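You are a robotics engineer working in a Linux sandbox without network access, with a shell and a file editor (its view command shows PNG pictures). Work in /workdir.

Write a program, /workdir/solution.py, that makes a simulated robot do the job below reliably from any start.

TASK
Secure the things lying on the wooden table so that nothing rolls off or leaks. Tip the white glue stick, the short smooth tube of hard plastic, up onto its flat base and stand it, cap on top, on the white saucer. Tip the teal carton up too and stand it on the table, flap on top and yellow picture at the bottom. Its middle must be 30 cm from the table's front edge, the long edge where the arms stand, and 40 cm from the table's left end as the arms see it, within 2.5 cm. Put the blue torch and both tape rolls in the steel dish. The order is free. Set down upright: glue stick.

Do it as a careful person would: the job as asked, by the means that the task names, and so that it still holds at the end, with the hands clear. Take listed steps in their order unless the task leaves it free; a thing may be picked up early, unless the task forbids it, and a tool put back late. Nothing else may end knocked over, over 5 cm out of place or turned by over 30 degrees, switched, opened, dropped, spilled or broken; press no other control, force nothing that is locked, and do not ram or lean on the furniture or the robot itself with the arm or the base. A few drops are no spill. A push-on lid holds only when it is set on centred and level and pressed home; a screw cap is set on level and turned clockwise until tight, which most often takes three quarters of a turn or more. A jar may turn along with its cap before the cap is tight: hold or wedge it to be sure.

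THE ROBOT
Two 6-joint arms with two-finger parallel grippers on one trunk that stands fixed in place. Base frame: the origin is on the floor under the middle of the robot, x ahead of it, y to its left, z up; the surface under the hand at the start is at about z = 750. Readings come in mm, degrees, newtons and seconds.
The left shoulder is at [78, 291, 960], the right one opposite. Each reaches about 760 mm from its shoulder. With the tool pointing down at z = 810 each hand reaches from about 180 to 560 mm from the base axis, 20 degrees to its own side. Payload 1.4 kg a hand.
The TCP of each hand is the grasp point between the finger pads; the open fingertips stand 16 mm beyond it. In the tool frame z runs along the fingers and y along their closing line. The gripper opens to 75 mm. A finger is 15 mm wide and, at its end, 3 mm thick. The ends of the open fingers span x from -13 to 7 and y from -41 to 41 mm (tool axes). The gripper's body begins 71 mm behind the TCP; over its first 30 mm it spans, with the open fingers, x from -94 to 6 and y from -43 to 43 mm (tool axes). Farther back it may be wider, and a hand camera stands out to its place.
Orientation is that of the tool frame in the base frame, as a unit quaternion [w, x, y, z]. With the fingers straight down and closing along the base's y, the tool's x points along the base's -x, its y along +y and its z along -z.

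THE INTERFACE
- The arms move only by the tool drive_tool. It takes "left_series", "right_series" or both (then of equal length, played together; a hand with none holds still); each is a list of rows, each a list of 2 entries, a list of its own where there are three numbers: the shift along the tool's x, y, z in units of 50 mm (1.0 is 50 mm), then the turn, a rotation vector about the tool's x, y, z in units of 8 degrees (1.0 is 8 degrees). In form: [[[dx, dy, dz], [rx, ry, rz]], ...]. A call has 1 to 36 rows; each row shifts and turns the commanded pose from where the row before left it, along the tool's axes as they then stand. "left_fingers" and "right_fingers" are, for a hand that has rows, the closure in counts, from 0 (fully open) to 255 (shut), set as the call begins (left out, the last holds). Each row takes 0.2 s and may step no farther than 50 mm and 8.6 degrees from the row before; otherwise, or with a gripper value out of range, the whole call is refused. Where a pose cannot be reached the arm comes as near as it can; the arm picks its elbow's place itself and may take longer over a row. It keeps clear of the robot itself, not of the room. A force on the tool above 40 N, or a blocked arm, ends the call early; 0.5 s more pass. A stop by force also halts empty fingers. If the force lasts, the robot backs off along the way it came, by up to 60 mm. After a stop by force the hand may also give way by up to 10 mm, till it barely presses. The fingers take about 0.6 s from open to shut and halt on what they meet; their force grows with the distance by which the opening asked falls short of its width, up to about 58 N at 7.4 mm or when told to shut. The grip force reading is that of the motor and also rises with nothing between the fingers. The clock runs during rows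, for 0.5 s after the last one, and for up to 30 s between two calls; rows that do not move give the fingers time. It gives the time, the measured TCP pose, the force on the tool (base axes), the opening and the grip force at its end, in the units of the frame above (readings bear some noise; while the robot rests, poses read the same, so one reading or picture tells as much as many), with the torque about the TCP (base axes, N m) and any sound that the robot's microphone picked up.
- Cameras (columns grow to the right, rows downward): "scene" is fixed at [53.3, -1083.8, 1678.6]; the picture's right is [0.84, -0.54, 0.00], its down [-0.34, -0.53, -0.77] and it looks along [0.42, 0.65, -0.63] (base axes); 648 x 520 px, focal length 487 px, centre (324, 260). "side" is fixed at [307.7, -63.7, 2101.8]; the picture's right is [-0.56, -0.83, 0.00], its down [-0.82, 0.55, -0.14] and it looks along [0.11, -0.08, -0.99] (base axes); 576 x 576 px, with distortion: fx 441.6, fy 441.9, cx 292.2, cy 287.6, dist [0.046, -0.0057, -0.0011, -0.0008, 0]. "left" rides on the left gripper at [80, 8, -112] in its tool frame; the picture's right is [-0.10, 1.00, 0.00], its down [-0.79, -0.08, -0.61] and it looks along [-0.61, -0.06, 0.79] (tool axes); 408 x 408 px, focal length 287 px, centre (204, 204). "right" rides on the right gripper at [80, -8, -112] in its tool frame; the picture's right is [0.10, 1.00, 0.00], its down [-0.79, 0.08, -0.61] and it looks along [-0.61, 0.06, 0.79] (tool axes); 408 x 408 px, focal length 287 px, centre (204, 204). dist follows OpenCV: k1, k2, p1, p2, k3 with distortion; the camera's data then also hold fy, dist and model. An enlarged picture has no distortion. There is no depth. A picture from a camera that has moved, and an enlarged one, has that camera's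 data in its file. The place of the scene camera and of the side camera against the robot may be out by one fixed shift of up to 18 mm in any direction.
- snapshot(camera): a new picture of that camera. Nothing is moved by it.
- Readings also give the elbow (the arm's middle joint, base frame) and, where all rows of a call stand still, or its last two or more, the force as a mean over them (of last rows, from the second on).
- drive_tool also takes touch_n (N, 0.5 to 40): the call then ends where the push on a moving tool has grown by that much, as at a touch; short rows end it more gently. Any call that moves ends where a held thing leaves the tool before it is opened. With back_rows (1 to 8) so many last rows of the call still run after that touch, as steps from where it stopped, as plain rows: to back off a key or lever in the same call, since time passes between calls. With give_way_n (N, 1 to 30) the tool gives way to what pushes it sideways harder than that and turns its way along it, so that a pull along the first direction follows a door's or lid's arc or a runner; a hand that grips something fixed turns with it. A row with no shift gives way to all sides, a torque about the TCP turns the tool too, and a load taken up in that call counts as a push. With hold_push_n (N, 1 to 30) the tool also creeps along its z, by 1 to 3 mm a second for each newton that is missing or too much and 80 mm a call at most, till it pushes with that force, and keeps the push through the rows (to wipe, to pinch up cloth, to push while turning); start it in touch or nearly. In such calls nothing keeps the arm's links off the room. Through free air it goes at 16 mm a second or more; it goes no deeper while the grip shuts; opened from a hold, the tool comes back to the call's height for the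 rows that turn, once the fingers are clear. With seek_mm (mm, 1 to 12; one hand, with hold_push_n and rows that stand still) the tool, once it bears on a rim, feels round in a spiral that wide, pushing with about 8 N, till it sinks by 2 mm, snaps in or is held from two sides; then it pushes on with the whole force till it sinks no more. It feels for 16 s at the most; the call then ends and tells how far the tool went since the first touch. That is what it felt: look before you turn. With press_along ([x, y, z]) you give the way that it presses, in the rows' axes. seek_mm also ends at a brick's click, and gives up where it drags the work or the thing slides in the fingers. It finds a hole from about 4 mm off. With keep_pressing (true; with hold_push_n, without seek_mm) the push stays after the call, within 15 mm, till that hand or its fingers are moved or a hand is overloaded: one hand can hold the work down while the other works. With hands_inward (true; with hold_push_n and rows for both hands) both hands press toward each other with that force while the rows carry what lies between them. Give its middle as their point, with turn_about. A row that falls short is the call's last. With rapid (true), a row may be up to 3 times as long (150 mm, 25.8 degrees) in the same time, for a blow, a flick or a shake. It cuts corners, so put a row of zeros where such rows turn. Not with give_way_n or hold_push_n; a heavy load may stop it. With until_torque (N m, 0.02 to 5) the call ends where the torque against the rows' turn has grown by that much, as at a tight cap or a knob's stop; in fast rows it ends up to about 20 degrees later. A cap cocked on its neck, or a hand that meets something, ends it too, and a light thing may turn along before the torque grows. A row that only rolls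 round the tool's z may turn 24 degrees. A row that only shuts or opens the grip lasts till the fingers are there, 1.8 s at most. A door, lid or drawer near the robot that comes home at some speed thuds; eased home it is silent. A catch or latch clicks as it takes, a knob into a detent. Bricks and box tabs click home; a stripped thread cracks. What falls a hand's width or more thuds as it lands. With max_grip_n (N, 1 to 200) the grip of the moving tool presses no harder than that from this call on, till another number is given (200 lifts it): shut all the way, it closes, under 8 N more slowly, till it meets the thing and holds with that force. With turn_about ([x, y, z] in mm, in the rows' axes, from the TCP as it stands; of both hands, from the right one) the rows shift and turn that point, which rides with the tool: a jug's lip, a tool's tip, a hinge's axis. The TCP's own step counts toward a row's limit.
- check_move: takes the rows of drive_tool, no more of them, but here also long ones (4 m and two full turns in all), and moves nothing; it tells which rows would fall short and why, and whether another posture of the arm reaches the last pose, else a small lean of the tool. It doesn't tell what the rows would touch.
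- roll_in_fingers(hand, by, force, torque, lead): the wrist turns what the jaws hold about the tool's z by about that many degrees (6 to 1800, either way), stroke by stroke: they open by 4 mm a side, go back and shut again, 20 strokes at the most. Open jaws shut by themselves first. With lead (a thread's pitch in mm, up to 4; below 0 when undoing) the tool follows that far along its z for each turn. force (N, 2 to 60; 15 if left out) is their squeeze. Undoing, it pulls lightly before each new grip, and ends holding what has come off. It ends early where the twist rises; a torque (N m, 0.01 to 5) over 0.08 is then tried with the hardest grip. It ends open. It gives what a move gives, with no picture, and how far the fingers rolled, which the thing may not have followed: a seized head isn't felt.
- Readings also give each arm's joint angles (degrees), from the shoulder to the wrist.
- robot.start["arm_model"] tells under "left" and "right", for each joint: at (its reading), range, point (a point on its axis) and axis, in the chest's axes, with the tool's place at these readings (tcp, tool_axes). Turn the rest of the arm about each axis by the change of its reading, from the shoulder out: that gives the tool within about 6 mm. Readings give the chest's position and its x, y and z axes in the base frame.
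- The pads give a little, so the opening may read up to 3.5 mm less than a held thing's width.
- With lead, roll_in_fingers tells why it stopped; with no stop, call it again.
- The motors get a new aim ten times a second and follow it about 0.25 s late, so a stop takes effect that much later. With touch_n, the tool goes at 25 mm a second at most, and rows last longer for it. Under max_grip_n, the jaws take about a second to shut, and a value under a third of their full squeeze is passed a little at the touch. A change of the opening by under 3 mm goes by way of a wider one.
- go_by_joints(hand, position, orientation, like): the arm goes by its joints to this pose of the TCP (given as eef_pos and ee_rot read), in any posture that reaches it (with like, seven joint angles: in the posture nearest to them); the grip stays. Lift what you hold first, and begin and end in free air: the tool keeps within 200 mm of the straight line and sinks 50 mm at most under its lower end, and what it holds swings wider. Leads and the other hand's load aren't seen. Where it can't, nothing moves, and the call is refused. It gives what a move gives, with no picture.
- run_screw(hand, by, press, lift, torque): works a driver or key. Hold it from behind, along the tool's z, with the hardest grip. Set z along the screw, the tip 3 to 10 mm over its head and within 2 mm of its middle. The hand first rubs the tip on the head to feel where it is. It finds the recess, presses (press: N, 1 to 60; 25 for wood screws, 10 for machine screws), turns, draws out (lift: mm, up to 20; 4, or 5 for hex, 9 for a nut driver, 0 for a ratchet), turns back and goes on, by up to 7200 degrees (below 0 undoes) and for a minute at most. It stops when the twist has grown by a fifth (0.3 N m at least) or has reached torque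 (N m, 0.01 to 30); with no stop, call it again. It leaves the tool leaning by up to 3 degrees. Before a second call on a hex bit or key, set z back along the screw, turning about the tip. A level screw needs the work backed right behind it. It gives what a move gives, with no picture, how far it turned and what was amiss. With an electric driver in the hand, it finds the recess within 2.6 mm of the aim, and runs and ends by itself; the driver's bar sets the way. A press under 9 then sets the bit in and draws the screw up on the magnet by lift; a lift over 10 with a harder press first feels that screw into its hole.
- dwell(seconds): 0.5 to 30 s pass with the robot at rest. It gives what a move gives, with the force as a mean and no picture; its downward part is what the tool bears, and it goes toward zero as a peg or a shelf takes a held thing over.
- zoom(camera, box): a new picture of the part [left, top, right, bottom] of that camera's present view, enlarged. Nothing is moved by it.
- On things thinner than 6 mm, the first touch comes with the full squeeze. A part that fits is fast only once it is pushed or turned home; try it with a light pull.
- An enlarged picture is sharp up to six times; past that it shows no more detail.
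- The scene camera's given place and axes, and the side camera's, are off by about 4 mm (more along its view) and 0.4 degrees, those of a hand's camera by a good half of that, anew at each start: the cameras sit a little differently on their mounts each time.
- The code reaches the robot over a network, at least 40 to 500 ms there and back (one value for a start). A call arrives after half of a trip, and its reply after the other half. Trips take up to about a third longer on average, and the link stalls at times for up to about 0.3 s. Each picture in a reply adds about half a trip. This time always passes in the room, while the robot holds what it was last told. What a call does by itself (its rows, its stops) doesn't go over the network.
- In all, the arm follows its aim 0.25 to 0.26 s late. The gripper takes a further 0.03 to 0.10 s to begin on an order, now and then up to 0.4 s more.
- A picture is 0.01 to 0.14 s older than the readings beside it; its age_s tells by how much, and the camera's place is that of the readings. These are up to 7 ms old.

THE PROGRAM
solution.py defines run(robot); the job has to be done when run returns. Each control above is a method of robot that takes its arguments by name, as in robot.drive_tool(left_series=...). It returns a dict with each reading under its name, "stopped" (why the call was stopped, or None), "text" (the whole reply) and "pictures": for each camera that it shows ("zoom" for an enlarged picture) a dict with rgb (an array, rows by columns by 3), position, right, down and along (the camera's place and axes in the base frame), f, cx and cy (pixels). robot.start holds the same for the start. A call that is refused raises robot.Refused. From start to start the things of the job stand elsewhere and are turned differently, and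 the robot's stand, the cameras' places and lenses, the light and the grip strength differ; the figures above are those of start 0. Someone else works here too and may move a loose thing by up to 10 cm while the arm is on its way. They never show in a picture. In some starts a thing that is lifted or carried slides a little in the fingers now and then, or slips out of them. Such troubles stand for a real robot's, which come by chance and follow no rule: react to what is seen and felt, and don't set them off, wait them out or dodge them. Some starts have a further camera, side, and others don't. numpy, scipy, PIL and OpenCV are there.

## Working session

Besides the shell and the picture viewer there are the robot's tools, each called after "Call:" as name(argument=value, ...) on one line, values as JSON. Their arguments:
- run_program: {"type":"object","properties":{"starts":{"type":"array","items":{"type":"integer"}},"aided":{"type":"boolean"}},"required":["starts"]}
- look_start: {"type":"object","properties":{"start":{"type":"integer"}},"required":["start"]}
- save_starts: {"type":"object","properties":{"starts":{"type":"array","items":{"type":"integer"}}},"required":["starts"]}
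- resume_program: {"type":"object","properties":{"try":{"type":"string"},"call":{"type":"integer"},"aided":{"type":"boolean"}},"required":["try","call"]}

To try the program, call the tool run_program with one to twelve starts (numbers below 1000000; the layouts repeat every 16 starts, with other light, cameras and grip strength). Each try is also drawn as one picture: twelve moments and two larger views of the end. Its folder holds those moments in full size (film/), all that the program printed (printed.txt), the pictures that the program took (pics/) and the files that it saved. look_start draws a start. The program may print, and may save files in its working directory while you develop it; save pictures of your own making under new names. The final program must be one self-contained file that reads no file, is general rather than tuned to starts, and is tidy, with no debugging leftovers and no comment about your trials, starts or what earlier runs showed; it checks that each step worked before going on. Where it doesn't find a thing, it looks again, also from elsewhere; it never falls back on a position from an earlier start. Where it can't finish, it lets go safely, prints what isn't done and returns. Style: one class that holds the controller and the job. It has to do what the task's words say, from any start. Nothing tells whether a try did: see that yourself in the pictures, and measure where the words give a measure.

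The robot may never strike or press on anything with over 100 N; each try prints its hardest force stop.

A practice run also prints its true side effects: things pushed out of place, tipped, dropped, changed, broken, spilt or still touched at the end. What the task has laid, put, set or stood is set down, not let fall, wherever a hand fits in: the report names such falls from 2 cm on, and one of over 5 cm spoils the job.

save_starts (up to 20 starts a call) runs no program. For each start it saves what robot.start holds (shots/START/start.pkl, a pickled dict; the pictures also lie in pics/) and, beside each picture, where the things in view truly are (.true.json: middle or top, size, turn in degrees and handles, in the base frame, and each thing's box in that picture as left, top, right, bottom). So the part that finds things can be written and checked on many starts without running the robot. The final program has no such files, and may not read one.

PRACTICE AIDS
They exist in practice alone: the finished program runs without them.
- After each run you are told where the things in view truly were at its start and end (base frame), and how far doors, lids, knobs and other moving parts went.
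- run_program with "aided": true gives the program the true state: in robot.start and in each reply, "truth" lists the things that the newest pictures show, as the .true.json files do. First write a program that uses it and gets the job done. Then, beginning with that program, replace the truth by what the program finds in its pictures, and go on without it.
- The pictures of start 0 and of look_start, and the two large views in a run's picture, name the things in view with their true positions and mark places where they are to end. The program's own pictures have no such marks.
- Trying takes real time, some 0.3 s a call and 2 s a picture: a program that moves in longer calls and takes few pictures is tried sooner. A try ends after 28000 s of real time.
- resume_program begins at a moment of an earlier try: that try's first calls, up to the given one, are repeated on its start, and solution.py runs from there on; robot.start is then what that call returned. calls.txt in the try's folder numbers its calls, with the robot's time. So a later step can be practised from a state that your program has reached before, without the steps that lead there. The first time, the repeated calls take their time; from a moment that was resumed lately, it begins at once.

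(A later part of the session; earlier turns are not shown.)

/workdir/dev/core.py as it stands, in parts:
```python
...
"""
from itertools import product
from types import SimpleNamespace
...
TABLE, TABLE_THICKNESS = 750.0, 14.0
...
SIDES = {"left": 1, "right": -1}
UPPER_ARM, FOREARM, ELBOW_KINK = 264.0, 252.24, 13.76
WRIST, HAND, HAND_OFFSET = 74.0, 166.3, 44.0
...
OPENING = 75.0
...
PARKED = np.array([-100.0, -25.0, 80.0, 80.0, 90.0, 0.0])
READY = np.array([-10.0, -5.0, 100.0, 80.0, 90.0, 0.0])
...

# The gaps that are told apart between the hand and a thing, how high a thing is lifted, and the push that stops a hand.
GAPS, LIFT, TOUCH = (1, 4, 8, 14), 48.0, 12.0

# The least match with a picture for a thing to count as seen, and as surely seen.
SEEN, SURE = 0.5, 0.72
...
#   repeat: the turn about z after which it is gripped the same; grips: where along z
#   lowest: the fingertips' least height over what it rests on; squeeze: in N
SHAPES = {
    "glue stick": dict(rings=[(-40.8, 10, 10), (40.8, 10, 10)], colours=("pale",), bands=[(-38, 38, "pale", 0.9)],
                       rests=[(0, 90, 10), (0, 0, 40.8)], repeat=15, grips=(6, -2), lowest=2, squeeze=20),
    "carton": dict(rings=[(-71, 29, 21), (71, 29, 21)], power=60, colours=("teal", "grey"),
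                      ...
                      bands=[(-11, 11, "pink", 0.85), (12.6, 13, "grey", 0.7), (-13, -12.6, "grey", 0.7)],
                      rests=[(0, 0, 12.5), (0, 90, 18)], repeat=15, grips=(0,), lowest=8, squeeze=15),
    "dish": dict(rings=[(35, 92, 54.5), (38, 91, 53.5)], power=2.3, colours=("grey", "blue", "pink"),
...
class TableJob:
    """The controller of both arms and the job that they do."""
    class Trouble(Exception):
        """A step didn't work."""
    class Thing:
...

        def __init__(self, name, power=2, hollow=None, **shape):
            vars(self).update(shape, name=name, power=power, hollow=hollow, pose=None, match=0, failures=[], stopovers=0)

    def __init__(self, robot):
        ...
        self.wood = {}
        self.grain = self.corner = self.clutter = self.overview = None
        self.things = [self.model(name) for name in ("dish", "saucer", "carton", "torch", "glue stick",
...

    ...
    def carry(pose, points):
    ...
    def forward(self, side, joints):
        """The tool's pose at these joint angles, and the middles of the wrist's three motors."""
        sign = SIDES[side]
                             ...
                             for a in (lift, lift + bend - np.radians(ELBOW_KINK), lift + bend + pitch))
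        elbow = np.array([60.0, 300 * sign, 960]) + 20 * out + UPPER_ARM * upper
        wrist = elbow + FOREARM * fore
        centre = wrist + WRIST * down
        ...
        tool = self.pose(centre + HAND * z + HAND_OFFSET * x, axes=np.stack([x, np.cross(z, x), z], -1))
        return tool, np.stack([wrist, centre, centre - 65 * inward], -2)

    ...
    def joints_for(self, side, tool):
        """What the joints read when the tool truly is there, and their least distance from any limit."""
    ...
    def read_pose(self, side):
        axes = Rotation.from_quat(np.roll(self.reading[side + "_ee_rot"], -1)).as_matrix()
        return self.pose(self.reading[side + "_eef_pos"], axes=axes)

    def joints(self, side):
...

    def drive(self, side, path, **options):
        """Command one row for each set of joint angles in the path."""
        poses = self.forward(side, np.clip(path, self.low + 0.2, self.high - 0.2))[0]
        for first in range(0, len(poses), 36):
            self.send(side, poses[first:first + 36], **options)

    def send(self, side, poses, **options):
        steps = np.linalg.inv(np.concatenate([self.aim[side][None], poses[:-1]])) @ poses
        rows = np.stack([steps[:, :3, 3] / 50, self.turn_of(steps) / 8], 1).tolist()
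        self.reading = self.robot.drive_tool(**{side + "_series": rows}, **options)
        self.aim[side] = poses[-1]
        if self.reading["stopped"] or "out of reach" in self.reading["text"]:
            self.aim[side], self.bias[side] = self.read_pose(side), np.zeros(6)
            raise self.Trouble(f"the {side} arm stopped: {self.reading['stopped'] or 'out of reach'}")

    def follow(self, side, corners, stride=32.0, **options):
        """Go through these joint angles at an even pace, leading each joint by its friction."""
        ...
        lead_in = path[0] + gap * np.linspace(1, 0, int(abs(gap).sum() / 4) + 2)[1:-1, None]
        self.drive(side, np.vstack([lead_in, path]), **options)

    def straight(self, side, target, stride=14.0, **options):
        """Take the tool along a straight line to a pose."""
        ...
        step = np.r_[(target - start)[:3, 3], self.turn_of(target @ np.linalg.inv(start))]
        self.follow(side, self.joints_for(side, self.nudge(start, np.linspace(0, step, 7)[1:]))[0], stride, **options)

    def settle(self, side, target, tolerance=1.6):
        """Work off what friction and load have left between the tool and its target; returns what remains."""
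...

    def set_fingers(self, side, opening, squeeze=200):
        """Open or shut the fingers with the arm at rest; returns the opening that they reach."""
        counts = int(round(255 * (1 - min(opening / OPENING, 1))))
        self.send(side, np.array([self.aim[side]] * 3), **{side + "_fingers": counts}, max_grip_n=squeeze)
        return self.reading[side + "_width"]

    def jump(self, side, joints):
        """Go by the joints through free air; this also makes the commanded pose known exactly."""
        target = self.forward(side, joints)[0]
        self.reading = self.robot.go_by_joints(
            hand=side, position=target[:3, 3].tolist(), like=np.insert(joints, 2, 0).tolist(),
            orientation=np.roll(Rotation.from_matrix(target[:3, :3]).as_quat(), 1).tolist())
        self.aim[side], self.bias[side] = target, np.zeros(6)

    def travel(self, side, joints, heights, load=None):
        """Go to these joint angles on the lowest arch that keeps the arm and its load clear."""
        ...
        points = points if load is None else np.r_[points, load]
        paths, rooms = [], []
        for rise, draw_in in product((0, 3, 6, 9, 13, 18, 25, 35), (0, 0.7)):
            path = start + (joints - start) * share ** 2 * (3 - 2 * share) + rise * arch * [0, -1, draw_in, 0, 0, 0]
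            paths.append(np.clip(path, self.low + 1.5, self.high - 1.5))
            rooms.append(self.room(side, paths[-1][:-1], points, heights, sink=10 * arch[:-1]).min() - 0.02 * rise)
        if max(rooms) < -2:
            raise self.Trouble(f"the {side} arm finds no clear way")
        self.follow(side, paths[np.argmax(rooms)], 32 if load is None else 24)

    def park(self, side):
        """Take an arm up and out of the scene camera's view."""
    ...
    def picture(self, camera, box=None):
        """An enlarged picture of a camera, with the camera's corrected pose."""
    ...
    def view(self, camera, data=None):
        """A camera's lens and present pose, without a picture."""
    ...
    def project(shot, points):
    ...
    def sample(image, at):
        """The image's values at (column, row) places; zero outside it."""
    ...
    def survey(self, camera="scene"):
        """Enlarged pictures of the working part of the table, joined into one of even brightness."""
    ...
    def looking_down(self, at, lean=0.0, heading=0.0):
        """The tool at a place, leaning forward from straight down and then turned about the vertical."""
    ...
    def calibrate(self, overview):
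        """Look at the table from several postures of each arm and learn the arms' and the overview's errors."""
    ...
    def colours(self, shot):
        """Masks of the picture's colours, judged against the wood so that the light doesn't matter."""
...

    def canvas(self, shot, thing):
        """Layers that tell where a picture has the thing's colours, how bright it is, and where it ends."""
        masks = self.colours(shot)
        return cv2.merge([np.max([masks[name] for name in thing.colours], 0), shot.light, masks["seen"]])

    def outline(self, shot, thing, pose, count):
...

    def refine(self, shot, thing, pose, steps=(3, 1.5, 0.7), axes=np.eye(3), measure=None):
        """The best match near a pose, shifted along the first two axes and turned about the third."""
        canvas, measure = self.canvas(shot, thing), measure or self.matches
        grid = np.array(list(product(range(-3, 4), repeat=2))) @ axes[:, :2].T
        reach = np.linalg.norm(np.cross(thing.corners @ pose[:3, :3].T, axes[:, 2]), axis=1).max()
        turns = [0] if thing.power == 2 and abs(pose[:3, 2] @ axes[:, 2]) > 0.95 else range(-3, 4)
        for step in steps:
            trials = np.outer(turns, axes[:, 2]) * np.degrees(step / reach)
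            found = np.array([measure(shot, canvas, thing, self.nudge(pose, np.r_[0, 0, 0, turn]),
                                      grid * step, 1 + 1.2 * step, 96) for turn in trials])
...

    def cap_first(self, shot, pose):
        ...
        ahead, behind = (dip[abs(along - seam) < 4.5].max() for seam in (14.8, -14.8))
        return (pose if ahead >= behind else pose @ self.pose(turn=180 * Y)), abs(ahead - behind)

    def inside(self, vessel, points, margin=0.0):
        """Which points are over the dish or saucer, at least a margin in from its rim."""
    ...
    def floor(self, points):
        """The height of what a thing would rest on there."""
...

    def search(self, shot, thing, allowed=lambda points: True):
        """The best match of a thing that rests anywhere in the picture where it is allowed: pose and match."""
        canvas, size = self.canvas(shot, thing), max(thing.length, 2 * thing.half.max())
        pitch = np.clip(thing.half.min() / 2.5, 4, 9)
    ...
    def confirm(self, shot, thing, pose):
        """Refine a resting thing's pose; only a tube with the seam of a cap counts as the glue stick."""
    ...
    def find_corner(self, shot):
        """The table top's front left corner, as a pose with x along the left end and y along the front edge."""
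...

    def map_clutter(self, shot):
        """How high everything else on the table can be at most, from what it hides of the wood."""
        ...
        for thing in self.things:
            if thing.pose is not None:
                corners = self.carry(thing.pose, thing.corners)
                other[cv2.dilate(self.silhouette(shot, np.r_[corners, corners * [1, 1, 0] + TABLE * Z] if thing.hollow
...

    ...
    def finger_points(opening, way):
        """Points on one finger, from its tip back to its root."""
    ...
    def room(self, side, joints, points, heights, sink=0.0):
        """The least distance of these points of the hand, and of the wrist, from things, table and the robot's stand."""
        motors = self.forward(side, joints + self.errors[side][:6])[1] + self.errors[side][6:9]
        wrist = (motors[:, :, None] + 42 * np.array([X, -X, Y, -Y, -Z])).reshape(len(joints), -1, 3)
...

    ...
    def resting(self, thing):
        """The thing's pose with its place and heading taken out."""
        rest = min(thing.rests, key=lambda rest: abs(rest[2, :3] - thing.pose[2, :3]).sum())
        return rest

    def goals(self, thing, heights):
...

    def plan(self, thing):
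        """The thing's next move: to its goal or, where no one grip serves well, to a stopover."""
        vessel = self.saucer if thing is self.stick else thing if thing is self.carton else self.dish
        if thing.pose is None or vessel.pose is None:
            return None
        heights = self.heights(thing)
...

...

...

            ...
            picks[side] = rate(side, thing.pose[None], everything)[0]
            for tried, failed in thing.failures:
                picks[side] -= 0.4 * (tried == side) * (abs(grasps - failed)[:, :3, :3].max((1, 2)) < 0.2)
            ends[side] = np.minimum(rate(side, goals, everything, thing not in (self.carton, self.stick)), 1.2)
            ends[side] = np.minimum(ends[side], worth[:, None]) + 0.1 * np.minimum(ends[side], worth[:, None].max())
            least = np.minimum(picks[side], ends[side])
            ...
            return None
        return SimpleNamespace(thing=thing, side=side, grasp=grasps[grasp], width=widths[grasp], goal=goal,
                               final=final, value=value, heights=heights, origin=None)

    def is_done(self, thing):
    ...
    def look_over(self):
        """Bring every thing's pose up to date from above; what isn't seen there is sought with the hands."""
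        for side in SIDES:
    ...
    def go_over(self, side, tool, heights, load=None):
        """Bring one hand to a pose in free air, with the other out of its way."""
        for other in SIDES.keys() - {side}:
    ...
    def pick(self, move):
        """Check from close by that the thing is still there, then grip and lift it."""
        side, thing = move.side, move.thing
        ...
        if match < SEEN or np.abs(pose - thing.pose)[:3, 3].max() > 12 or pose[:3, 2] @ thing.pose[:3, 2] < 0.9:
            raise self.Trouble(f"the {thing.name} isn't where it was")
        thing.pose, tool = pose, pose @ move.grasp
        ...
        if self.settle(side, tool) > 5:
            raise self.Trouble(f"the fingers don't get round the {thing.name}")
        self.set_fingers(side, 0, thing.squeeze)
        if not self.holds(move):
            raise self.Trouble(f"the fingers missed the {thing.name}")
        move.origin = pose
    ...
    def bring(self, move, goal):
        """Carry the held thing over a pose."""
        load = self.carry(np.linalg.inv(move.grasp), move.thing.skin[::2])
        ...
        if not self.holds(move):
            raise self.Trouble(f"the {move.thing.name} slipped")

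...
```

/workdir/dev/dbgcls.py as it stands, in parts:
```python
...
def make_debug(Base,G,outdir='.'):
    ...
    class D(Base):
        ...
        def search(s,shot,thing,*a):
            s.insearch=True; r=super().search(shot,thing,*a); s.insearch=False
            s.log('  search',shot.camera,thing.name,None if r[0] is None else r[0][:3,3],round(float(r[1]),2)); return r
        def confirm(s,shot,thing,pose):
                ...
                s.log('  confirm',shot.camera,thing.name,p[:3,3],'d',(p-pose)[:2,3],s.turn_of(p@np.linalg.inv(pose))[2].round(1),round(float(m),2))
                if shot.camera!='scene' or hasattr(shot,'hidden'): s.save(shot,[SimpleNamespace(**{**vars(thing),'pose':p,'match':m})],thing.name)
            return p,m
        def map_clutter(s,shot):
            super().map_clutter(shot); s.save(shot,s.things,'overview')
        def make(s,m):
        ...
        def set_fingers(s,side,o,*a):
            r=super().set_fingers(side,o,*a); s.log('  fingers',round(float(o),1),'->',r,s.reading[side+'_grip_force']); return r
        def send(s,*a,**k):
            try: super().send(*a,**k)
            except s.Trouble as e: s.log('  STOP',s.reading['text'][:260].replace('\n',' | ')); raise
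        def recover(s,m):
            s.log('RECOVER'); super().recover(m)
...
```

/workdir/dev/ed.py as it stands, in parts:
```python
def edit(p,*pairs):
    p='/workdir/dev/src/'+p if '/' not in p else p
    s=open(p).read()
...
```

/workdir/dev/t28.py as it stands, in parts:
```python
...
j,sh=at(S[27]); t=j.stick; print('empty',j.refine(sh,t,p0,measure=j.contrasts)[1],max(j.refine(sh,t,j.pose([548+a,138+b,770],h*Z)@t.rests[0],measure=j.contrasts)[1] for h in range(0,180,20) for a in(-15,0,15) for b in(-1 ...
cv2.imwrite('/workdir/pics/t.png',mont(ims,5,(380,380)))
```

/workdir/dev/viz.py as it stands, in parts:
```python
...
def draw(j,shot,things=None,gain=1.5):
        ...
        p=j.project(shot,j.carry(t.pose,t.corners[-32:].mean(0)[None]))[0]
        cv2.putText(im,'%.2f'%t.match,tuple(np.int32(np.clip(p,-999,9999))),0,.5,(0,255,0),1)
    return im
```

```bash
cd /workdir/dev; cp -r src src_v1; python3 - <<'E'
from ed import edit
edit('00_head.py',
 ('from itertools import product','from contextlib import suppress\nfrom itertools import product'),
 ('''# The gaps that are told apart between the hand and a thing, how high a thing is lifted, and the push that stops a hand.
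GAPS, LIFT, TOUCH = (1, 4, 8, 14), 48.0, 12.0
''','''# The gaps that are told apart between the hand and a thing, how high a thing is lifted, and the most moves to try.
GAPS, LIFT, MOST_MOVES = (1, 4, 8, 14), 52.0, 22
'''),
 ('#   lowest: the fingertips\' least height over what it rests on; squeeze: in N','#   lowest: the fingertips\' least height over what it rests on; squeeze: in N; least: the match that a new find needs'),
 ('grips=(6, -2), lowest=2, squeeze=20),','grips=(6, -2), lowest=2, squeeze=20,\n                       least=0.77),'),
 ('grips=(0,), lowest=8, squeeze=15),','grips=(0,), lowest=8, squeeze=15, least=0.6),'),
 ('''power=2, hollow=None, **shape):
            vars(self).update(shape, name=name, power=power, hollow=hollow, pose=None, match=0, failures=[], stopovers=0)''',
  '''power=2, hollow=None, least=SEEN, **shape):
            vars(self).update(shape, name=name, power=power, hollow=hollow, least=least)
            self.pose = self.lost_at = None
            self.failures, self.stopovers, self.hunts = [], 0, 0'''),
 ('self.grain = self.corner = self.clutter = self.overview = None','self.grain = self.corner = self.clutter = self.move = None'),
)
edit('10_geo.py',
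 ('''"""The tool's pose at these joint angles, and the middles of the wrist's three motors."""''','''"""The tool's pose at these joint angles, and the middles of the shoulder, the elbow and the wrist's three motors."""'''),
 ('''        elbow = np.array([60.0, 300 * sign, 960]) + 20 * out + UPPER_ARM * upper
''','''        shoulder = np.array([60.0, 300 * sign, 960]) + 20 * out
        elbow = shoulder + UPPER_ARM * upper
'''),
 ('np.stack([wrist, centre, centre - 65 * inward], -2)','np.stack([shoulder, elbow, wrist, centre, centre - 65 * inward], -2)'))
edit('20_motion.py',
 ('''    def drive(self, side, path, **options):
        """Command one row for each set of joint angles in the path."""
        poses = self.forward(side, np.clip(path, self.low + 0.2, self.high - 0.2))[0]
        for first in range(0, len(poses), 36):
            self.send(side, poses[first:first + 36], **options)

    def send(self, side, poses, **options):
''','''    def send(self, side, poses, **options):
        """Command one row for each of these poses."""
'''),
 ('''        self.reading = self.robot.drive_tool(**{side + "_series": rows}, **options)
''','''        try:
            self.reading = self.robot.drive_tool(**{side + "_series": rows}, **options)
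        except self.robot.Refused as refusal:
            raise self.Trouble(f"a move of the {side} arm was refused: {refusal}") from None
'''),
 ('def follow(self, side, corners, stride=32.0, **options):','def follow(self, side, corners, stride=32.0):'),
 ('''        self.drive(side, np.vstack([lead_in, path]), **options)
''','''        poses = self.forward(side, np.clip(np.vstack([lead_in, path]), self.low + 0.2, self.high - 0.2))[0]
        for first in range(0, len(poses), 36):
            self.send(side, poses[first:first + 36])
'''),
 ('def straight(self, side, target, stride=14.0, **options):','def straight(self, side, target):'),
 ('np.linspace(0, step, 7)[1:]))[0], stride, **options)','np.linspace(0, step, 7)[1:]))[0], 14)'),
 ('def settle(self, side, target, tolerance=1.6):','def settle(self, side, target, tolerance=2.0):'),
 ('''    def set_fingers(self, side, opening, squeeze=200):
        """Open or shut the fingers with the arm at rest; returns the opening that they reach."""
        counts = int(round(255 * (1 - min(opening / OPENING, 1))))
        self.send(side, np.array([self.aim[side]] * 3), **{side + "_fingers": counts}, max_grip_n=squeeze)
        return self.reading[side + "_width"]
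''','''    def close_in(self, side, target, way, gaps):
        """Settle at the first of these gaps before a pose, then close in gap by gap until the hand is held up.

        Returns the gap that is left then, or None if nothing was in the way.
        """
        stops = self.pose(np.outer(gaps, way)) @ target
        self.straight(side, stops[0])
        self.settle(side, stops[0])
        for gap, stop in zip(gaps[1:], stops[1:]):
            self.straight(side, stop)
            lag = way @ (self.tool(side) - stop)[:3, 3]
            if lag > (4 if way @ self.reading[side + "_ft_force"] > 6.5 else 7.5):
                return gap + lag
        return None

    def set_fingers(self, side, opening, squeeze=200):
        """Open or shut the fingers with the arm at rest."""
        if min(opening, self.reading[side + "_width"] + 2) < OPENING:
            counts = int(round(255 * (1 - min(opening / OPENING, 1))))
            self.send(side, np.array([self.aim[side]] * 3), **{side + "_fingers": counts}, max_grip_n=squeeze)
'''),
 ('''        self.reading = self.robot.go_by_joints(
            hand=side, position=target[:3, 3].tolist(), like=np.insert(joints, 2, 0).tolist(),
            orientation=np.roll(Rotation.from_matrix(target[:3, :3]).as_quat(), 1).tolist())
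        self.aim[side], self.bias[side] = target, np.zeros(6)
''','''        with suppress(self.robot.Refused):
            self.reading = self.robot.go_by_joints(
                hand=side, position=target[:3, 3].tolist(), like=np.insert(joints, 2, 0).tolist(),
                orientation=np.roll(Rotation.from_matrix(target[:3, :3]).as_quat(), 1).tolist())
            self.aim[side], self.bias[side] = self.read_pose(side) if self.reading["stopped"] else target, np.zeros(6)
'''),
 ('''            rooms.append(self.room(side, paths[-1][:-1], points, heights, sink=10 * arch[:-1]).min() - 0.02 * rise)
        if max(rooms) < -2:
            raise self.Trouble(f"the {side} arm finds no clear way")
        self.follow(side, paths[np.argmax(rooms)], 32 if load is None else 24)
''','''            room = self.room(side, paths[-1][:-1], points, heights, sink=10 * arch[:-1])
            ways.append((room.min() + 0.2 * room.mean() - 0.02 * rise, room.min(), paths[-1]))
        _, room, path = max(ways, key=lambda way: way[0])
        if room < min(self.room(side, start[None], points, heights)[0] - 4, -1):
            raise self.Trouble(f"the {side} arm finds no clear way")
        self.follow(side, path, 32 if load is None else 24)
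'''),
 ('paths, rooms = [], []','ways = []'),
 ('''            paths.append(np.clip(path, self.low + 1.5, self.high - 1.5))
            room = self.room(side, paths[-1][:-1],''','''            path = np.clip(path, self.low + 1.5, self.high - 1.5)
            room = self.room(side, path[:-1],'''),
 ('room.min(), paths[-1]))','room.min(), path))'),
)
edit('50_things.py',
 ('''    def canvas(self, shot, thing):
        """Layers that tell where a picture has the thing's colours, how bright it is, and where it ends."""
        masks = self.colours(shot)
        return cv2.merge([np.max([masks[name] for name in thing.colours], 0), shot.light, masks["seen"]])
''','''    def canvas(self, shot, colours):
        """Layers that tell where a picture has these colours, how bright it is, and where it ends."""
        masks = self.colours(shot)
        return cv2.merge([np.max([masks[name] for name in colours], 0), shot.light, masks["seen"]])
'''),
 ('''    def refine(self, shot, thing, pose, steps=(3, 1.5, 0.7), axes=np.eye(3), measure=None):
        """The best match near a pose, shifted along the first two axes and turned about the third."""
        canvas, measure = self.canvas(shot, thing), measure or self.matches
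        grid = np.array(list(product(range(-3, 4), repeat=2))) @ axes[:, :2].T
        reach = np.linalg.norm(np.cross(thing.corners @ pose[:3, :3].T, axes[:, 2]), axis=1).max()
        turns = [0] if thing.power == 2 and abs(pose[:3, 2] @ axes[:, 2]) > 0.95 else range(-3, 4)
        for step in steps:
            trials = np.outer(turns, axes[:, 2]) * np.degrees(step / reach)
''','''    def refine(self, shot, thing, pose):
        """The best match near a resting pose; on steel only the telling colour counts, and white on white only edges."""
        in_vessel = not thing.hollow and self.floor(pose[:3, 3]) > TABLE
        canvas = self.canvas(shot, thing.colours[:1] if in_vessel else thing.colours)
        measure = self.contrasts if in_vessel and thing is self.stick else self.matches
        grid = np.array(list(product(range(-3, 4), range(-3, 4), [0])))
        reach = np.linalg.norm(thing.corners @ pose[:2, :3].T, axis=1).max()
        turns = [0] if thing.power == 2 and abs(pose[2, 2]) > 0.95 else range(-3, 4)
        for step in (3, 1.5, 0.7):
            trials = np.outer(turns, Z) * np.degrees(step / reach)
'''),
 ('pose @ self.pose(turn=180 * Y)), abs','pose @ self.pose(turn=180 * X)), abs'),
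 ('canvas, size = self.canvas(shot, thing), max','canvas, size = self.canvas(shot, thing.colours), max'),
 ('def search(self, shot, thing, allowed=lambda points: True):','def search(self, shot, thing, allowed):'),
)
edit('60_plan.py',
 ("self.errors[side][:6])[1] + self.errors[side][6:9]","self.errors[side][:6])[1][:, 2:] + self.errors[side][6:9]"),
 ('''        """The thing's pose with its place and heading taken out."""
        rest = min(thing.rests, key=lambda rest: abs(rest[2, :3] - thing.pose[2, :3]).sum())
        return rest
''','''        """The thing's pose with its place and heading taken out."""
        return min(thing.rests, key=lambda rest: abs(rest[2, :3] - thing.pose[2, :3]).sum())
'''),
 ('''            for tried, failed in thing.failures:
                picks[side] -= 0.4 * (tried == side) * (abs(grasps - failed)[:, :3, :3].max((1, 2)) < 0.2)
''','''            for tried, failed in thing.failures:
                change = abs(thing.pose @ grasps - failed)[:, :3] / [0.2, 0.2, 0.2, 20]
                picks[side] -= 0.35 * (tried == side) * (change.max((1, 2)) < 1)
'''),
 ('''        return SimpleNamespace(thing=thing, side=side, grasp=grasps[grasp], width=widths[grasp], goal=goal,
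                               final=final, value=value, heights=heights, origin=None)
''','''        return SimpleNamespace(thing=thing, side=side, grasp=grasps[grasp], width=widths[grasp], heights=heights,
                               origin=thing.pose, goal=goal, final=final, value=value, held=False)
'''),
 ('''        vessel = self.saucer if thing is self.stick else thing if thing is self.carton else self.dish
        if thing.pose is None or vessel.pose is None:
''','''        if thing.pose is None or (self.vessel_for(thing) or thing).pose is None:
'''),
 ('''    def plan(self, thing):''','''    def vessel_for(self, thing):
        return {self.stick: self.saucer, self.carton: None}.get(thing, self.dish)

    def plan(self, thing):'''),
 ("rate(side, goals, everything, thing not in (self.carton, self.stick))","rate(side, goals, everything, self.vessel_for(thing) is self.dish)"),
)
E
cat > src/70_job.py <<'E'

    # ---------------------------------------------------------------- keeping track of the things

    def hide_robot(self, shot):
        """Mark the parts of a picture that the robot and what it holds may hide."""
        shot.hidden = []
        ball = 55 * np.array([step / np.linalg.norm(step) for step in product((-1, 0, 1), repeat=3) if any(step)])
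        for side in [shot.camera] if shot.camera in SIDES else SIDES:
            opening = self.reading[side + "_width"]
            parts = [self.finger_points(opening, way) for way in (-1, 1)]
            if side == shot.camera:
                parts.append(np.array(list(product((-94, -6), (-70, 70), (-58, -71)))))
            else:
                links = self.forward(side, self.joints(side))[1] + self.errors[side][6:9]
                shot.hidden += [np.r_[start + ball, end + ball] for start, end in zip(np.r_[links[:1] - 90 * Z, links], links)]
                points = self.hand_points(opening)
                parts.append(np.r_[points[points[:, 2] < -50], ball - [HAND_OFFSET, 0, HAND]])
            if self.move and self.move.held and self.move.side == side:
                parts.append(self.carry(np.linalg.inv(self.move.grasp), self.move.thing.corners))
            shot.hidden += [self.carry(self.tool(side), part) for part in parts]
        return shot

    def look(self, camera, thing=None):
        """A hand's whole picture, or the part of the scene camera's that lies round a thing."""
        if camera in SIDES:
            return self.hide_robot(self.picture(camera))
        middle = self.project(self.view(camera), thing.pose[:3, 3])
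        return self.hide_robot(self.picture(camera, np.r_[middle - [80, 64], middle + [80, 64]]))

    def share_seen(self, shot, thing):
        """How much of the place where the thing is believed to be shows in the picture."""
        outline = self.outline(shot, thing, thing.pose, 48)[0]
        return self.sample(self.colours(shot)["seen"], self.project(shot, outline)).mean()

    def note(self, thing, pose):
        """Take down a thing's pose; what lies in the dish goes along with it."""
        if thing is self.dish and thing.pose is not None:
            pose = pose @ self.pose(turn=180 * Z * (pose[:3, 0] @ thing.pose[:3, 0] < 0))
            for content in list(filter(self.is_done, (self.torch, *self.rolls))):
                content.pose = pose @ np.linalg.inv(thing.pose) @ content.pose
        thing.pose = pose

    def find(self, shot, thing):
        """Look for a thing where it was and then anywhere in the picture; returns whether its pose is known."""
        twins = [roll.pose[:3, 3] for roll in self.rolls
                 if thing in self.rolls and roll is not thing and roll.pose is not None]
        # The dish's wall hides what lies in it from afar, so that is only looked for outside.
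        stowed = shot.camera not in SIDES and self.vessel_for(thing) is self.dish and self.is_done(thing)

        def allowed(points):
            free = ~(stowed & self.inside(self.dish, points, -10))
            for twin in twins:
                free = free & (np.linalg.norm((points - twin)[..., :2], axis=-1) > 28)
            return free

        pose, match = (None, 0.0) if thing.pose is None or stowed else self.confirm(shot, thing, thing.pose)
        if match < SURE:
            other, better = self.search(shot, thing, allowed)
            if better > max(match + 0.1, thing.least, SURE * stowed):
                pose, match = other, better
        if match >= SEEN:
            self.note(thing, pose)
        return match >= SEEN or stowed or (thing.pose is not None and self.share_seen(shot, thing) < 0.3)

    def look_over(self):
        """Bring every thing's pose up to date from above; what isn't seen there is sought with the hands."""
        for side in SIDES:
            self.park(side)
        overview = self.hide_robot(self.survey())
        order = self.things[:2] + sorted(self.things[2:], key=self.is_done)
        lost = [thing for thing in order if not self.find(overview, thing)]
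        self.map_clutter(overview, lost)
        for thing in lost:
            if not self.seek(thing):
                thing.pose = None

    def seek(self, thing):
        """Look for a thing with the hands' cameras, first over the place where it was; returns whether it is seen."""
        last = thing.lost_at if thing.pose is None else thing.pose
        places = [pose[:2, 3] for pose in (last, self.dish.pose) if pose is not None]
        places += [(self.corner[0, 3] + x, y) for x in (70, 220) for y in (220, 70, -80, -230)]
        heights = self.heights()
        for x, y in places if thing.hunts < 2 else ():
            views = np.array([self.looking_down([x, y, TABLE + 50], lean, heading) @ self.pose([20, 0, -distance])
                              for distance, lean, heading in product((130, 90), (0, 20, 35), (0, -40, 40))])
            fits = {side: np.minimum(self.fitness(side, views, 10 * Z, OPENING, heights, 12), 1) for side in SIDES}
            side = max(SIDES, key=lambda side: fits[side].max())
            with suppress(self.Trouble):
                if fits[side].max() > 0.4:
                    self.go_over(side, views[fits[side].argmax()], heights)
                    last = thing.pose
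                    if self.find(self.look(side), thing) and thing.pose is not last:
                        return True
        thing.hunts += 1
        return False

    # ---------------------------------------------------------------- moving one thing

    def go_over(self, side, tool, heights, load=None):
        """Bring one hand to a pose in free air, with the other out of its way."""
        for other in SIDES.keys() - {side}:
            self.park(other)
        self.travel(side, self.joints_for(side, tool)[0], heights, load)

    def holds(self, move):
        return abs(self.reading[move.side + "_width"] + 1.5 - move.width) < 6

    def pick(self, move):
        """Check from close by that the thing is still there, then grip and lift it."""
        side, thing = move.side, move.thing
        away = self.way_out(thing, thing.pose, thing.pose @ move.grasp)
        self.set_fingers(side, OPENING)
        self.go_over(side, self.pose(away) @ thing.pose @ move.grasp, self.heights())
        shot = self.look(side)
        pose, match = self.confirm(shot, thing, thing.pose)
        if match < SEEN or np.abs(pose - thing.pose)[:3, 3].max() > 12 or pose[:3, 2] @ thing.pose[:3, 2] < 0.9:
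            if not self.find(shot, thing):
                thing.pose = None
            raise self.Trouble(f"the {thing.name} isn't where it was")
        thing.pose = move.origin = pose
        tool = pose @ move.grasp
        self.set_fingers(side, self.openings(move.width, self.inside(self.dish, pose[:3, 3])))
        left = self.close_in(side, tool, away / np.linalg.norm(away), (44, 28, 13, 0))
        if (self.settle(side, tool) if left is None else left) > 6:
            raise self.Trouble(f"the fingers don't get round the {thing.name}")
        self.set_fingers(side, 0, thing.squeeze)
        if not self.holds(move):
            raise self.Trouble(f"the fingers missed the {thing.name}")
        move.held = True
        self.straight(side, self.pose(LIFT * Z) @ tool)
        self.settle(side, self.pose(LIFT * Z) @ tool, 4)

    def bring(self, move, goal):
        """Carry the held thing over a pose."""
        load = self.carry(np.linalg.inv(move.grasp), move.thing.skin[::2])
        self.go_over(move.side, self.pose(LIFT * Z) @ goal @ move.grasp, move.heights, load)
        if not self.holds(move):
            raise self.Trouble(f"the {move.thing.name} slipped")

    def shift_of(self, vessel, side):
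        """Look whether the dish or saucer under the held thing is still there; returns a small shift to follow."""
        for camera in (side, "scene"):
            shot = self.look(camera, vessel)
            if self.share_seen(shot, vessel) > 0.4:
                pose, match = self.confirm(shot, vessel, vessel.pose)
                shift = (pose - vessel.pose)[:3, 3]
                if match < 0.8 * SEEN or np.linalg.norm(shift) > 13:
                    raise self.Trouble(f"the {vessel.name} isn't where it was")
                return 0.6 * shift * (match > SURE)
        return np.zeros(3)

    def set_down(self, move, goal, leeway=np.inf):
        """Lower the held thing until it bears on something, at most a leeway above the goal, and let go of it."""
        side, thing = move.side, move.thing
        in_dish = self.inside(self.dish, goal[:3, 3])
        gaps = ((42, 29, 18, 9, 3) if in_dish else (26, 14, 5)) + tuple(range(-1, -26, -4))
        left = self.close_in(side, goal @ move.grasp, Z, gaps)
        if left is None or left > leeway or not self.holds(move):
            raise self.Trouble(f"the {thing.name} doesn't come to rest where it should")
        self.bias[side] = np.zeros(6)
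        self.straight(side, self.tool(side))
        self.set_fingers(side, self.openings(move.width, in_dish))
        move.held, thing.pose = False, goal.copy()
        thing.pose[2, 3] = self.floor(goal[:3, 3]) + self.resting(thing)[2, 3]
        tool = self.tool(side)
        self.straight(side, self.pose(self.way_out(thing, goal, tool)) @ tool)
        self.set_fingers(side, OPENING)

    def inspect(self, move):
        """See from the hand how the thing has come to rest, and with it the dish and all that is in it."""
        shot, thing = self.look(move.side), move.thing
        in_dish = self.inside(self.dish, thing.pose[:3, 3])
        for other in [self.dish, *filter(self.is_done, (self.torch, *self.rolls))] if in_dish else [thing]:
            pose, match = self.confirm(shot, other, other.pose)
            if match > (SURE if other is self.dish else 0.7 * SEEN):
                self.note(other, pose)
            elif other is thing and in_dish and not self.find(shot, thing):
                thing.pose, thing.lost_at = None, thing.pose

    def make(self, move):
        """Carry out a planned move."""
        thing, goal = move.thing, move.goal
        vessel = self.vessel_for(thing) if move.final else None
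        self.pick(move)
        self.bring(move, goal)
        if vessel:
            goal = self.pose(self.shift_of(vessel, move.side)) @ goal
        self.set_down(move, goal, 18 if vessel is self.dish else 14)
        thing.stopovers += not move.final
        self.inspect(move)

    def recover(self, move):
        """After a trouble, put what is still held back or else down where it is, and get the hand up and open."""
        side, thing = move.side, move.thing
        thing.failures.append((side, move.origin @ move.grasp))
        for back in (True, True, False):
            with suppress(self.Trouble):
                if move.held and self.holds(move):
                    pose = self.tool(side) @ np.linalg.inv(move.grasp)
                    height = self.carry(pose, thing.corners)[:, 2].min() - TABLE
                    if back:
                        self.straight(side, self.pose(max(LIFT - height, 10) * Z) @ self.tool(side))
                        self.bring(move, move.origin)
                    self.set_down(move, move.origin if back else self.pose(-height * Z) @ pose)
                    return
        if move.held:
            move.held, thing.pose, thing.lost_at = False, None, self.tool(side)
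        with suppress(self.Trouble):
            self.set_fingers(side, self.reading[side + "_width"] + 14)
            tool = self.tool(side)
            if tool[2, 3] < (move.origin @ move.grasp)[2, 3] + LIFT - 10:
                self.straight(side, self.pose(self.way_out(thing, move.origin, tool)) @ tool)
            self.set_fingers(side, OPENING)

    # ---------------------------------------------------------------- the job

    def get_ready(self):
        for side in SIDES:
            self.jump(side, READY)
            self.follow(side, PARKED)
        overview = self.hide_robot(self.survey())
        self.calibrate(overview)
        self.find_corner(overview)

    def undone(self):
        return [thing for thing in (self.torch, *self.rolls, self.carton, self.stick) if not self.is_done(thing)]

    def next_move(self):
        """The first good move in the order of the job, in which the things that can topple come last."""
        moves = []
        for move in filter(None, map(self.plan, self.undone())):
            moves.append(move)
            if move.value > 0.55:
                break
        return max(moves, key=lambda move: move.value, default=None)

    def work(self):
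        try:
            self.get_ready()
            for count in range(MOST_MOVES + 1):
                self.move = None
                try:
                    self.look_over()
                    self.move = self.next_move() if count < MOST_MOVES else None
                    if self.move is None:
                        break
                    self.make(self.move)
                except self.Trouble as trouble:
                    print(f"Trouble: {trouble}.")
                    if self.move:
                        self.recover(self.move)
            for side in SIDES:
                self.park(side)
        except self.Trouble as trouble:
            print(f"Giving up: {trouble}.")
        undone = ", ".join(thing.name for thing in self.undone())
        print(f"Not done: {undone}." if undone else "All is done.")


def run(robot):
    TableJob(robot).work()
E
python3 - <<'E'
import sys; sys.path.insert(0,'/workdir/dev')
from ed import edit
edit('50_things.py',
 ('def map_clutter(self, shot):','def map_clutter(self, shot, lost):'),
 ('''            if thing.pose is not None:
                corners''','''            if thing.pose is not None and thing not in lost:
                corners'''))
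edit('60_plan.py',('''        return {self.stick: self.saucer, self.carton: None}.get(thing, self.dish)''','''        return self.saucer if thing is self.stick else self.dish if thing in (self.torch, *self.rolls) else None'''))
E
grep -n "\.match\b" src/*.py; cat src/*.py > core.py; python3 -c "import core"
```

```text
Traceback (most recent call last):
  File "<stdin>", line 2, in <module>
  File "/workdir/dev/ed.py", line 5, in edit
    assert s.count(a)==1,(s.count(a),a)
           ^^^^^^^^^^^^^
AssertionError: (0, 'power=2, hollow=None, **shape):\n            vars(self).update(shape, name=name, power=power, hollow=hollow, pose=None, match=0, failures=[], stopovers=0)')
Traceback (most recent call last):
  File "<stdin>", line 8, in <module>
  File "/workdir/dev/ed.py", line 5, in edit
    assert s.count(a)==1,(s.count(a),a)
           ^^^^^^^^^^^^^
AssertionError: (0, '        return {self.stick: self.saucer, self.carton: None}.get(thing, self.dish)')
```

```bash
cd /workdir/dev; python3 - <<'E'
from ed import edit
edit('00_head.py',
 ('from itertools import product','from contextlib import suppress\nfrom itertools import product'),
 ('''# The gaps that are told apart between the hand and a thing, how high a thing is lifted, and the push that stops a hand.
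GAPS, LIFT, TOUCH = (1, 4, 8, 14), 48.0, 12.0
''','''# The gaps that are told apart between the hand and a thing, how high a thing is lifted, and the most moves to try.
GAPS, LIFT, MOST_MOVES = (1, 4, 8, 14), 52.0, 22
'''),
 ('#   lowest: the fingertips\' least height over what it rests on; squeeze: in N','#   lowest: the fingertips\' least height over what it rests on; squeeze: in N; least: the match that a new find needs'),
 ('grips=(6, -2), lowest=2, squeeze=20),','grips=(6, -2), lowest=2, squeeze=20,\n                       least=0.77),'),
 ('grips=(0,), lowest=8, squeeze=15),','grips=(0,), lowest=8, squeeze=15, least=0.6),'))
edit('10_geo.py',
 ('''power=2, hollow=None, **shape):
            vars(self).update(shape, name=name, power=power, hollow=hollow, pose=None, match=0, failures=[], stopovers=0)''',
  '''power=2, hollow=None, least=SEEN, **shape):
            vars(self).update(shape, name=name, power=power, hollow=hollow, least=least)
            self.pose = self.lost_at = None
            self.failures, self.stopovers, self.hunts = [], 0, 0'''),
 ('self.grain = self.corner = self.clutter = self.overview = None','self.grain = self.corner = self.clutter = self.move = None'),
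 ('''"""The tool's pose at these joint angles, and the middles of the wrist's three motors."""''','''"""The tool's pose at these joint angles, and the middles of the shoulder, the elbow and the wrist's three motors."""'''),
 ('''        elbow = np.array([60.0, 300 * sign, 960]) + 20 * out + UPPER_ARM * upper
''','''        shoulder = np.array([60.0, 300 * sign, 960]) + 20 * out
        elbow = shoulder + UPPER_ARM * upper
'''),
 ('np.stack([wrist, centre, centre - 65 * inward], -2)','np.stack([shoulder, elbow, wrist, centre, centre - 65 * inward], -2)'))
edit('20_motion.py',
 ('''    def drive(self, side, path, **options):
        """Command one row for each set of joint angles in the path."""
        poses = self.forward(side, np.clip(path, self.low + 0.2, self.high - 0.2))[0]
        for first in range(0, len(poses), 36):
            self.send(side, poses[first:first + 36], **options)

    def send(self, side, poses, **options):
''','''    def send(self, side, poses, **options):
        """Command one row for each of these poses."""
'''),
 ('''        self.reading = self.robot.drive_tool(**{side + "_series": rows}, **options)
''','''        try:
            self.reading = self.robot.drive_tool(**{side + "_series": rows}, **options)
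        except self.robot.Refused as refusal:
            raise self.Trouble(f"a move of the {side} arm was refused: {refusal}") from None
'''),
 ('def follow(self, side, corners, stride=32.0, **options):','def follow(self, side, corners, stride=32.0):'),
 ('''        self.drive(side, np.vstack([lead_in, path]), **options)
''','''        poses = self.forward(side, np.clip(np.vstack([lead_in, path]), self.low + 0.2, self.high - 0.2))[0]
        for first in range(0, len(poses), 36):
            self.send(side, poses[first:first + 36])
'''),
 ('def straight(self, side, target, stride=14.0, **options):','def straight(self, side, target):'),
 ('np.linspace(0, step, 7)[1:]))[0], stride, **options)','np.linspace(0, step, 7)[1:]))[0], 14)'),
 ('def settle(self, side, target, tolerance=1.6):','def settle(self, side, target, tolerance=2.0):'),
 ('''    def set_fingers(self, side, opening, squeeze=200):
        """Open or shut the fingers with the arm at rest; returns the opening that they reach."""
        counts = int(round(255 * (1 - min(opening / OPENING, 1))))
        self.send(side, np.array([self.aim[side]] * 3), **{side + "_fingers": counts}, max_grip_n=squeeze)
        return self.reading[side + "_width"]
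''','''    def close_in(self, side, target, way, gaps):
        """Settle at the first of these gaps before a pose, then close in gap by gap until the hand is held up.

        Returns the gap that is left then, or None if nothing was in the way.
        """
        stops = self.pose(np.outer(gaps, way)) @ target
        self.straight(side, stops[0])
        self.settle(side, stops[0])
        for gap, stop in zip(gaps[1:], stops[1:]):
            self.straight(side, stop)
            lag = way @ (self.tool(side) - stop)[:3, 3]
            if lag > (4 if way @ self.reading[side + "_ft_force"] > 6.5 else 7.5):
                return gap + lag
        return None

    def set_fingers(self, side, opening, squeeze=200):
        """Open or shut the fingers with the arm at rest."""
        if min(opening, self.reading[side + "_width"] + 2) < OPENING:
            counts = int(round(255 * (1 - min(opening / OPENING, 1))))
            self.send(side, np.array([self.aim[side]] * 3), **{side + "_fingers": counts}, max_grip_n=squeeze)
'''),
 ('''        self.reading = self.robot.go_by_joints(
            hand=side, position=target[:3, 3].tolist(), like=np.insert(joints, 2, 0).tolist(),
            orientation=np.roll(Rotation.from_matrix(target[:3, :3]).as_quat(), 1).tolist())
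        self.aim[side], self.bias[side] = target, np.zeros(6)
''','''        with suppress(self.robot.Refused):
            self.reading = self.robot.go_by_joints(
                hand=side, position=target[:3, 3].tolist(), like=np.insert(joints, 2, 0).tolist(),
                orientation=np.roll(Rotation.from_matrix(target[:3, :3]).as_quat(), 1).tolist())
            self.aim[side], self.bias[side] = self.read_pose(side) if self.reading["stopped"] else target, np.zeros(6)
'''),
 ('''            paths.append(np.clip(path, self.low + 1.5, self.high - 1.5))
            rooms.append(self.room(side, paths[-1][:-1], points, heights, sink=10 * arch[:-1]).min() - 0.02 * rise)
        if max(rooms) < -2:
            raise self.Trouble(f"the {side} arm finds no clear way")
        self.follow(side, paths[np.argmax(rooms)], 32 if load is None else 24)
''','''            path = np.clip(path, self.low + 1.5, self.high - 1.5)
            room = self.room(side, path[:-1], points, heights, sink=10 * arch[:-1])
            ways.append((room.min() + 0.2 * room.mean() - 0.02 * rise, room.min(), path))
        _, room, path = max(ways, key=lambda way: way[0])
        if room < min(self.room(side, start[None], points, heights)[0] - 4, -1):
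            raise self.Trouble(f"the {side} arm finds no clear way")
        self.follow(side, path, 32 if load is None else 24)
'''),
 ('paths, rooms = [], []','ways = []'),
)
edit('50_things.py',
 ('''    def canvas(self, shot, thing):
        """Layers that tell where a picture has the thing's colours, how bright it is, and where it ends."""
        masks = self.colours(shot)
        return cv2.merge([np.max([masks[name] for name in thing.colours], 0), shot.light, masks["seen"]])
''','''    def canvas(self, shot, colours):
        """Layers that tell where a picture has these colours, how bright it is, and where it ends."""
        masks = self.colours(shot)
        return cv2.merge([np.max([masks[name] for name in colours], 0), shot.light, masks["seen"]])
'''),
 ('''    def refine(self, shot, thing, pose, steps=(3, 1.5, 0.7), axes=np.eye(3), measure=None):
        """The best match near a pose, shifted along the first two axes and turned about the third."""
        canvas, measure = self.canvas(shot, thing), measure or self.matches
        grid = np.array(list(product(range(-3, 4), repeat=2))) @ axes[:, :2].T
        reach = np.linalg.norm(np.cross(thing.corners @ pose[:3, :3].T, axes[:, 2]), axis=1).max()
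        turns = [0] if thing.power == 2 and abs(pose[:3, 2] @ axes[:, 2]) > 0.95 else range(-3, 4)
        for step in steps:
            trials = np.outer(turns, axes[:, 2]) * np.degrees(step / reach)
''','''    def refine(self, shot, thing, pose):
        """The best match near a resting pose; on steel only the telling colour counts, and white on white only edges."""
        in_vessel = not thing.hollow and self.floor(pose[:3, 3]) > TABLE
        canvas = self.canvas(shot, thing.colours[:1] if in_vessel else thing.colours)
        measure = self.contrasts if in_vessel and thing is self.stick else self.matches
        grid = np.array(list(product(range(-3, 4), range(-3, 4), [0])))
        reach = np.linalg.norm(thing.corners @ pose[:2, :3].T, axis=1).max()
        turns = [0] if thing.power == 2 and abs(pose[2, 2]) > 0.95 else range(-3, 4)
        for step in (3, 1.5, 0.7):
            trials = np.outer(turns, Z) * np.degrees(step / reach)
'''),
 ('pose @ self.pose(turn=180 * Y)), abs','pose @ self.pose(turn=180 * X)), abs'),
 ('canvas, size = self.canvas(shot, thing), max','canvas, size = self.canvas(shot, thing.colours), max'),
 ('def search(self, shot, thing, allowed=lambda points: True):','def search(self, shot, thing, allowed):'),
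)
edit('60_plan.py',
 ("self.errors[side][:6])[1] + self.errors[side][6:9]","self.errors[side][:6])[1][:, 2:] + self.errors[side][6:9]"),
 ('''        rest = min(thing.rests, key=lambda rest: abs(rest[2, :3] - thing.pose[2, :3]).sum())
        return rest
''','''        return min(thing.rests, key=lambda rest: abs(rest[2, :3] - thing.pose[2, :3]).sum())
'''),
 ('''                picks[side] -= 0.4 * (tried == side) * (abs(grasps - failed)[:, :3, :3].max((1, 2)) < 0.2)
''','''                change = abs(thing.pose @ grasps - failed)[:, :3] / [0.2, 0.2, 0.2, 20]
                picks[side] -= 0.35 * (tried == side) * (change.max((1, 2)) < 1)
'''),
 ('''        return SimpleNamespace(thing=thing, side=side, grasp=grasps[grasp], width=widths[grasp], goal=goal,
                               final=final, value=value, heights=heights, origin=None)
''','''        return SimpleNamespace(thing=thing, side=side, grasp=grasps[grasp], width=widths[grasp], heights=heights,
                               origin=thing.pose, goal=goal, final=final, value=value, held=False)
'''),
 ('''        vessel = self.saucer if thing is self.stick else thing if thing is self.carton else self.dish
        if thing.pose is None or vessel.pose is None:
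''','''        if thing.pose is None or (self.vessel_for(thing) or thing).pose is None:
'''),
 ('''    def plan(self, thing):''','''    def vessel_for(self, thing):
        return self.saucer if thing is self.stick else self.dish if thing in (self.torch, *self.rolls) else None

    def plan(self, thing):'''),
 ("rate(side, goals, everything, thing not in (self.carton, self.stick))","rate(side, goals, everything, self.vessel_for(thing) is self.dish)"),
)
E
python3 - <<'E'
import sys; sys.path.insert(0,'/workdir/dev')
from ed import edit
edit('/workdir/dev/viz.py',("'%.2f'%t.match","'%.2f'%getattr(t,'match',0)"))
edit('/workdir/dev/dbgcls.py',
 ("""                if shot.camera!='scene' or hasattr(shot,'hidden'): s.save""","""                thing.match=m
                if shot.camera!='scene' or shot.rgb.shape[:2]==s.robot.start['pictures']['scene']['rgb'].shape[:2]: s.save"""),
 ("""        def map_clutter(s,shot):
            super().map_clutter(shot); s.save""","""        def map_clutter(s,shot,lost):
            super().map_clutter(shot,lost); s.log('overview lost',[t.name for t in lost],show=bool(lost)); s.save"""),
 ("""round(float(r[1]),2)); return r""","""round(float(r[1]),2)); thing.match=max(r[1],getattr(thing,'match',0)); return r"""),
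 ("""        def recover(s,m):""","""        def close_in(s,*a):
            r=super().close_in(*a); s.log('  close_in left',r); return r
        def recover(s,m):"""),
 ("""s.log('  fingers',round(float(o),1),'->',r,s.reading""","""s.log('  fingers',round(float(o),1),'->',s.reading[side+'_width'],s.reading"""),
 ("s.log('  STOP',s.reading['text'][:260].replace('\\n',' | '))","s.log('  STOP',e)"),
)
E
cat src/*.py > core.py; cd ..; python3 - <<'E'
import sys; sys.path.insert(0,'dev')
from t22 import *
j,o=load(8)
for side in SIDES:
    T=j.forward(side,PARKED)[0]; j.reading=dict(j.reading); j.reading[side+'_eef_pos']=T[:3,3]; j.reading[side+'_ee_rot']=np.roll(Rotation.from_matrix(T[:3,:3]).as_quat(),1)
j.hide_robot(o); j.find_corner(o); print(j.corner[:3,3]); print([j.find(o,t) for t in j.things]); j.map_clutter(o,[])
im=draw(j,o)
for part in o.hidden: cv2.polylines(im,[cv2.convexHull(np.int32(np.clip(j.project(o,part),-5000,5000)))],True,(255,128,0),1)
c=cv2.resize(np.uint8(np.clip((j.clutter-750)*3,0,255))[::-1,::-1],None,fx=1.5,fy=1.5); c=cv2.cvtColor(c,cv2.COLOR_GRAY2BGR)
cv2.imwrite('pics/t.png',mont([im,c],2,(900,800)))
E
python3 dev/t21.py 0 5 8
```

```text
[236. 289. 750.]
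[np.True_, np.True_, np.True_, np.True_, np.True_, np.True_, np.True_]
0: tor:r1.16/43[-4. 14. 23.] tap:r1.44/5[ 29. -24.  19.] tap:r1.18/15[-24. -24.  19.] car:l0.78/25 glu:r1.13/-30 4s
5: tor:l1.13/42[-0. 14. 25.] tap:r1.36/20[ 24. -24.  19.] tap:r1.34/5[-29. -24.  19.] car:l0.78/25 glu:r1.18/-30 4s
8: tor:l0.89/-2>[380. 120.] tor:r1.41/-13[  0. -12.  21.] tap:r1.34/-0[-29.  24.  19.] tap:r1.33/-0[24. 24. 19.] car:r1.28/-5 glu:r0.82/-30 5s
```

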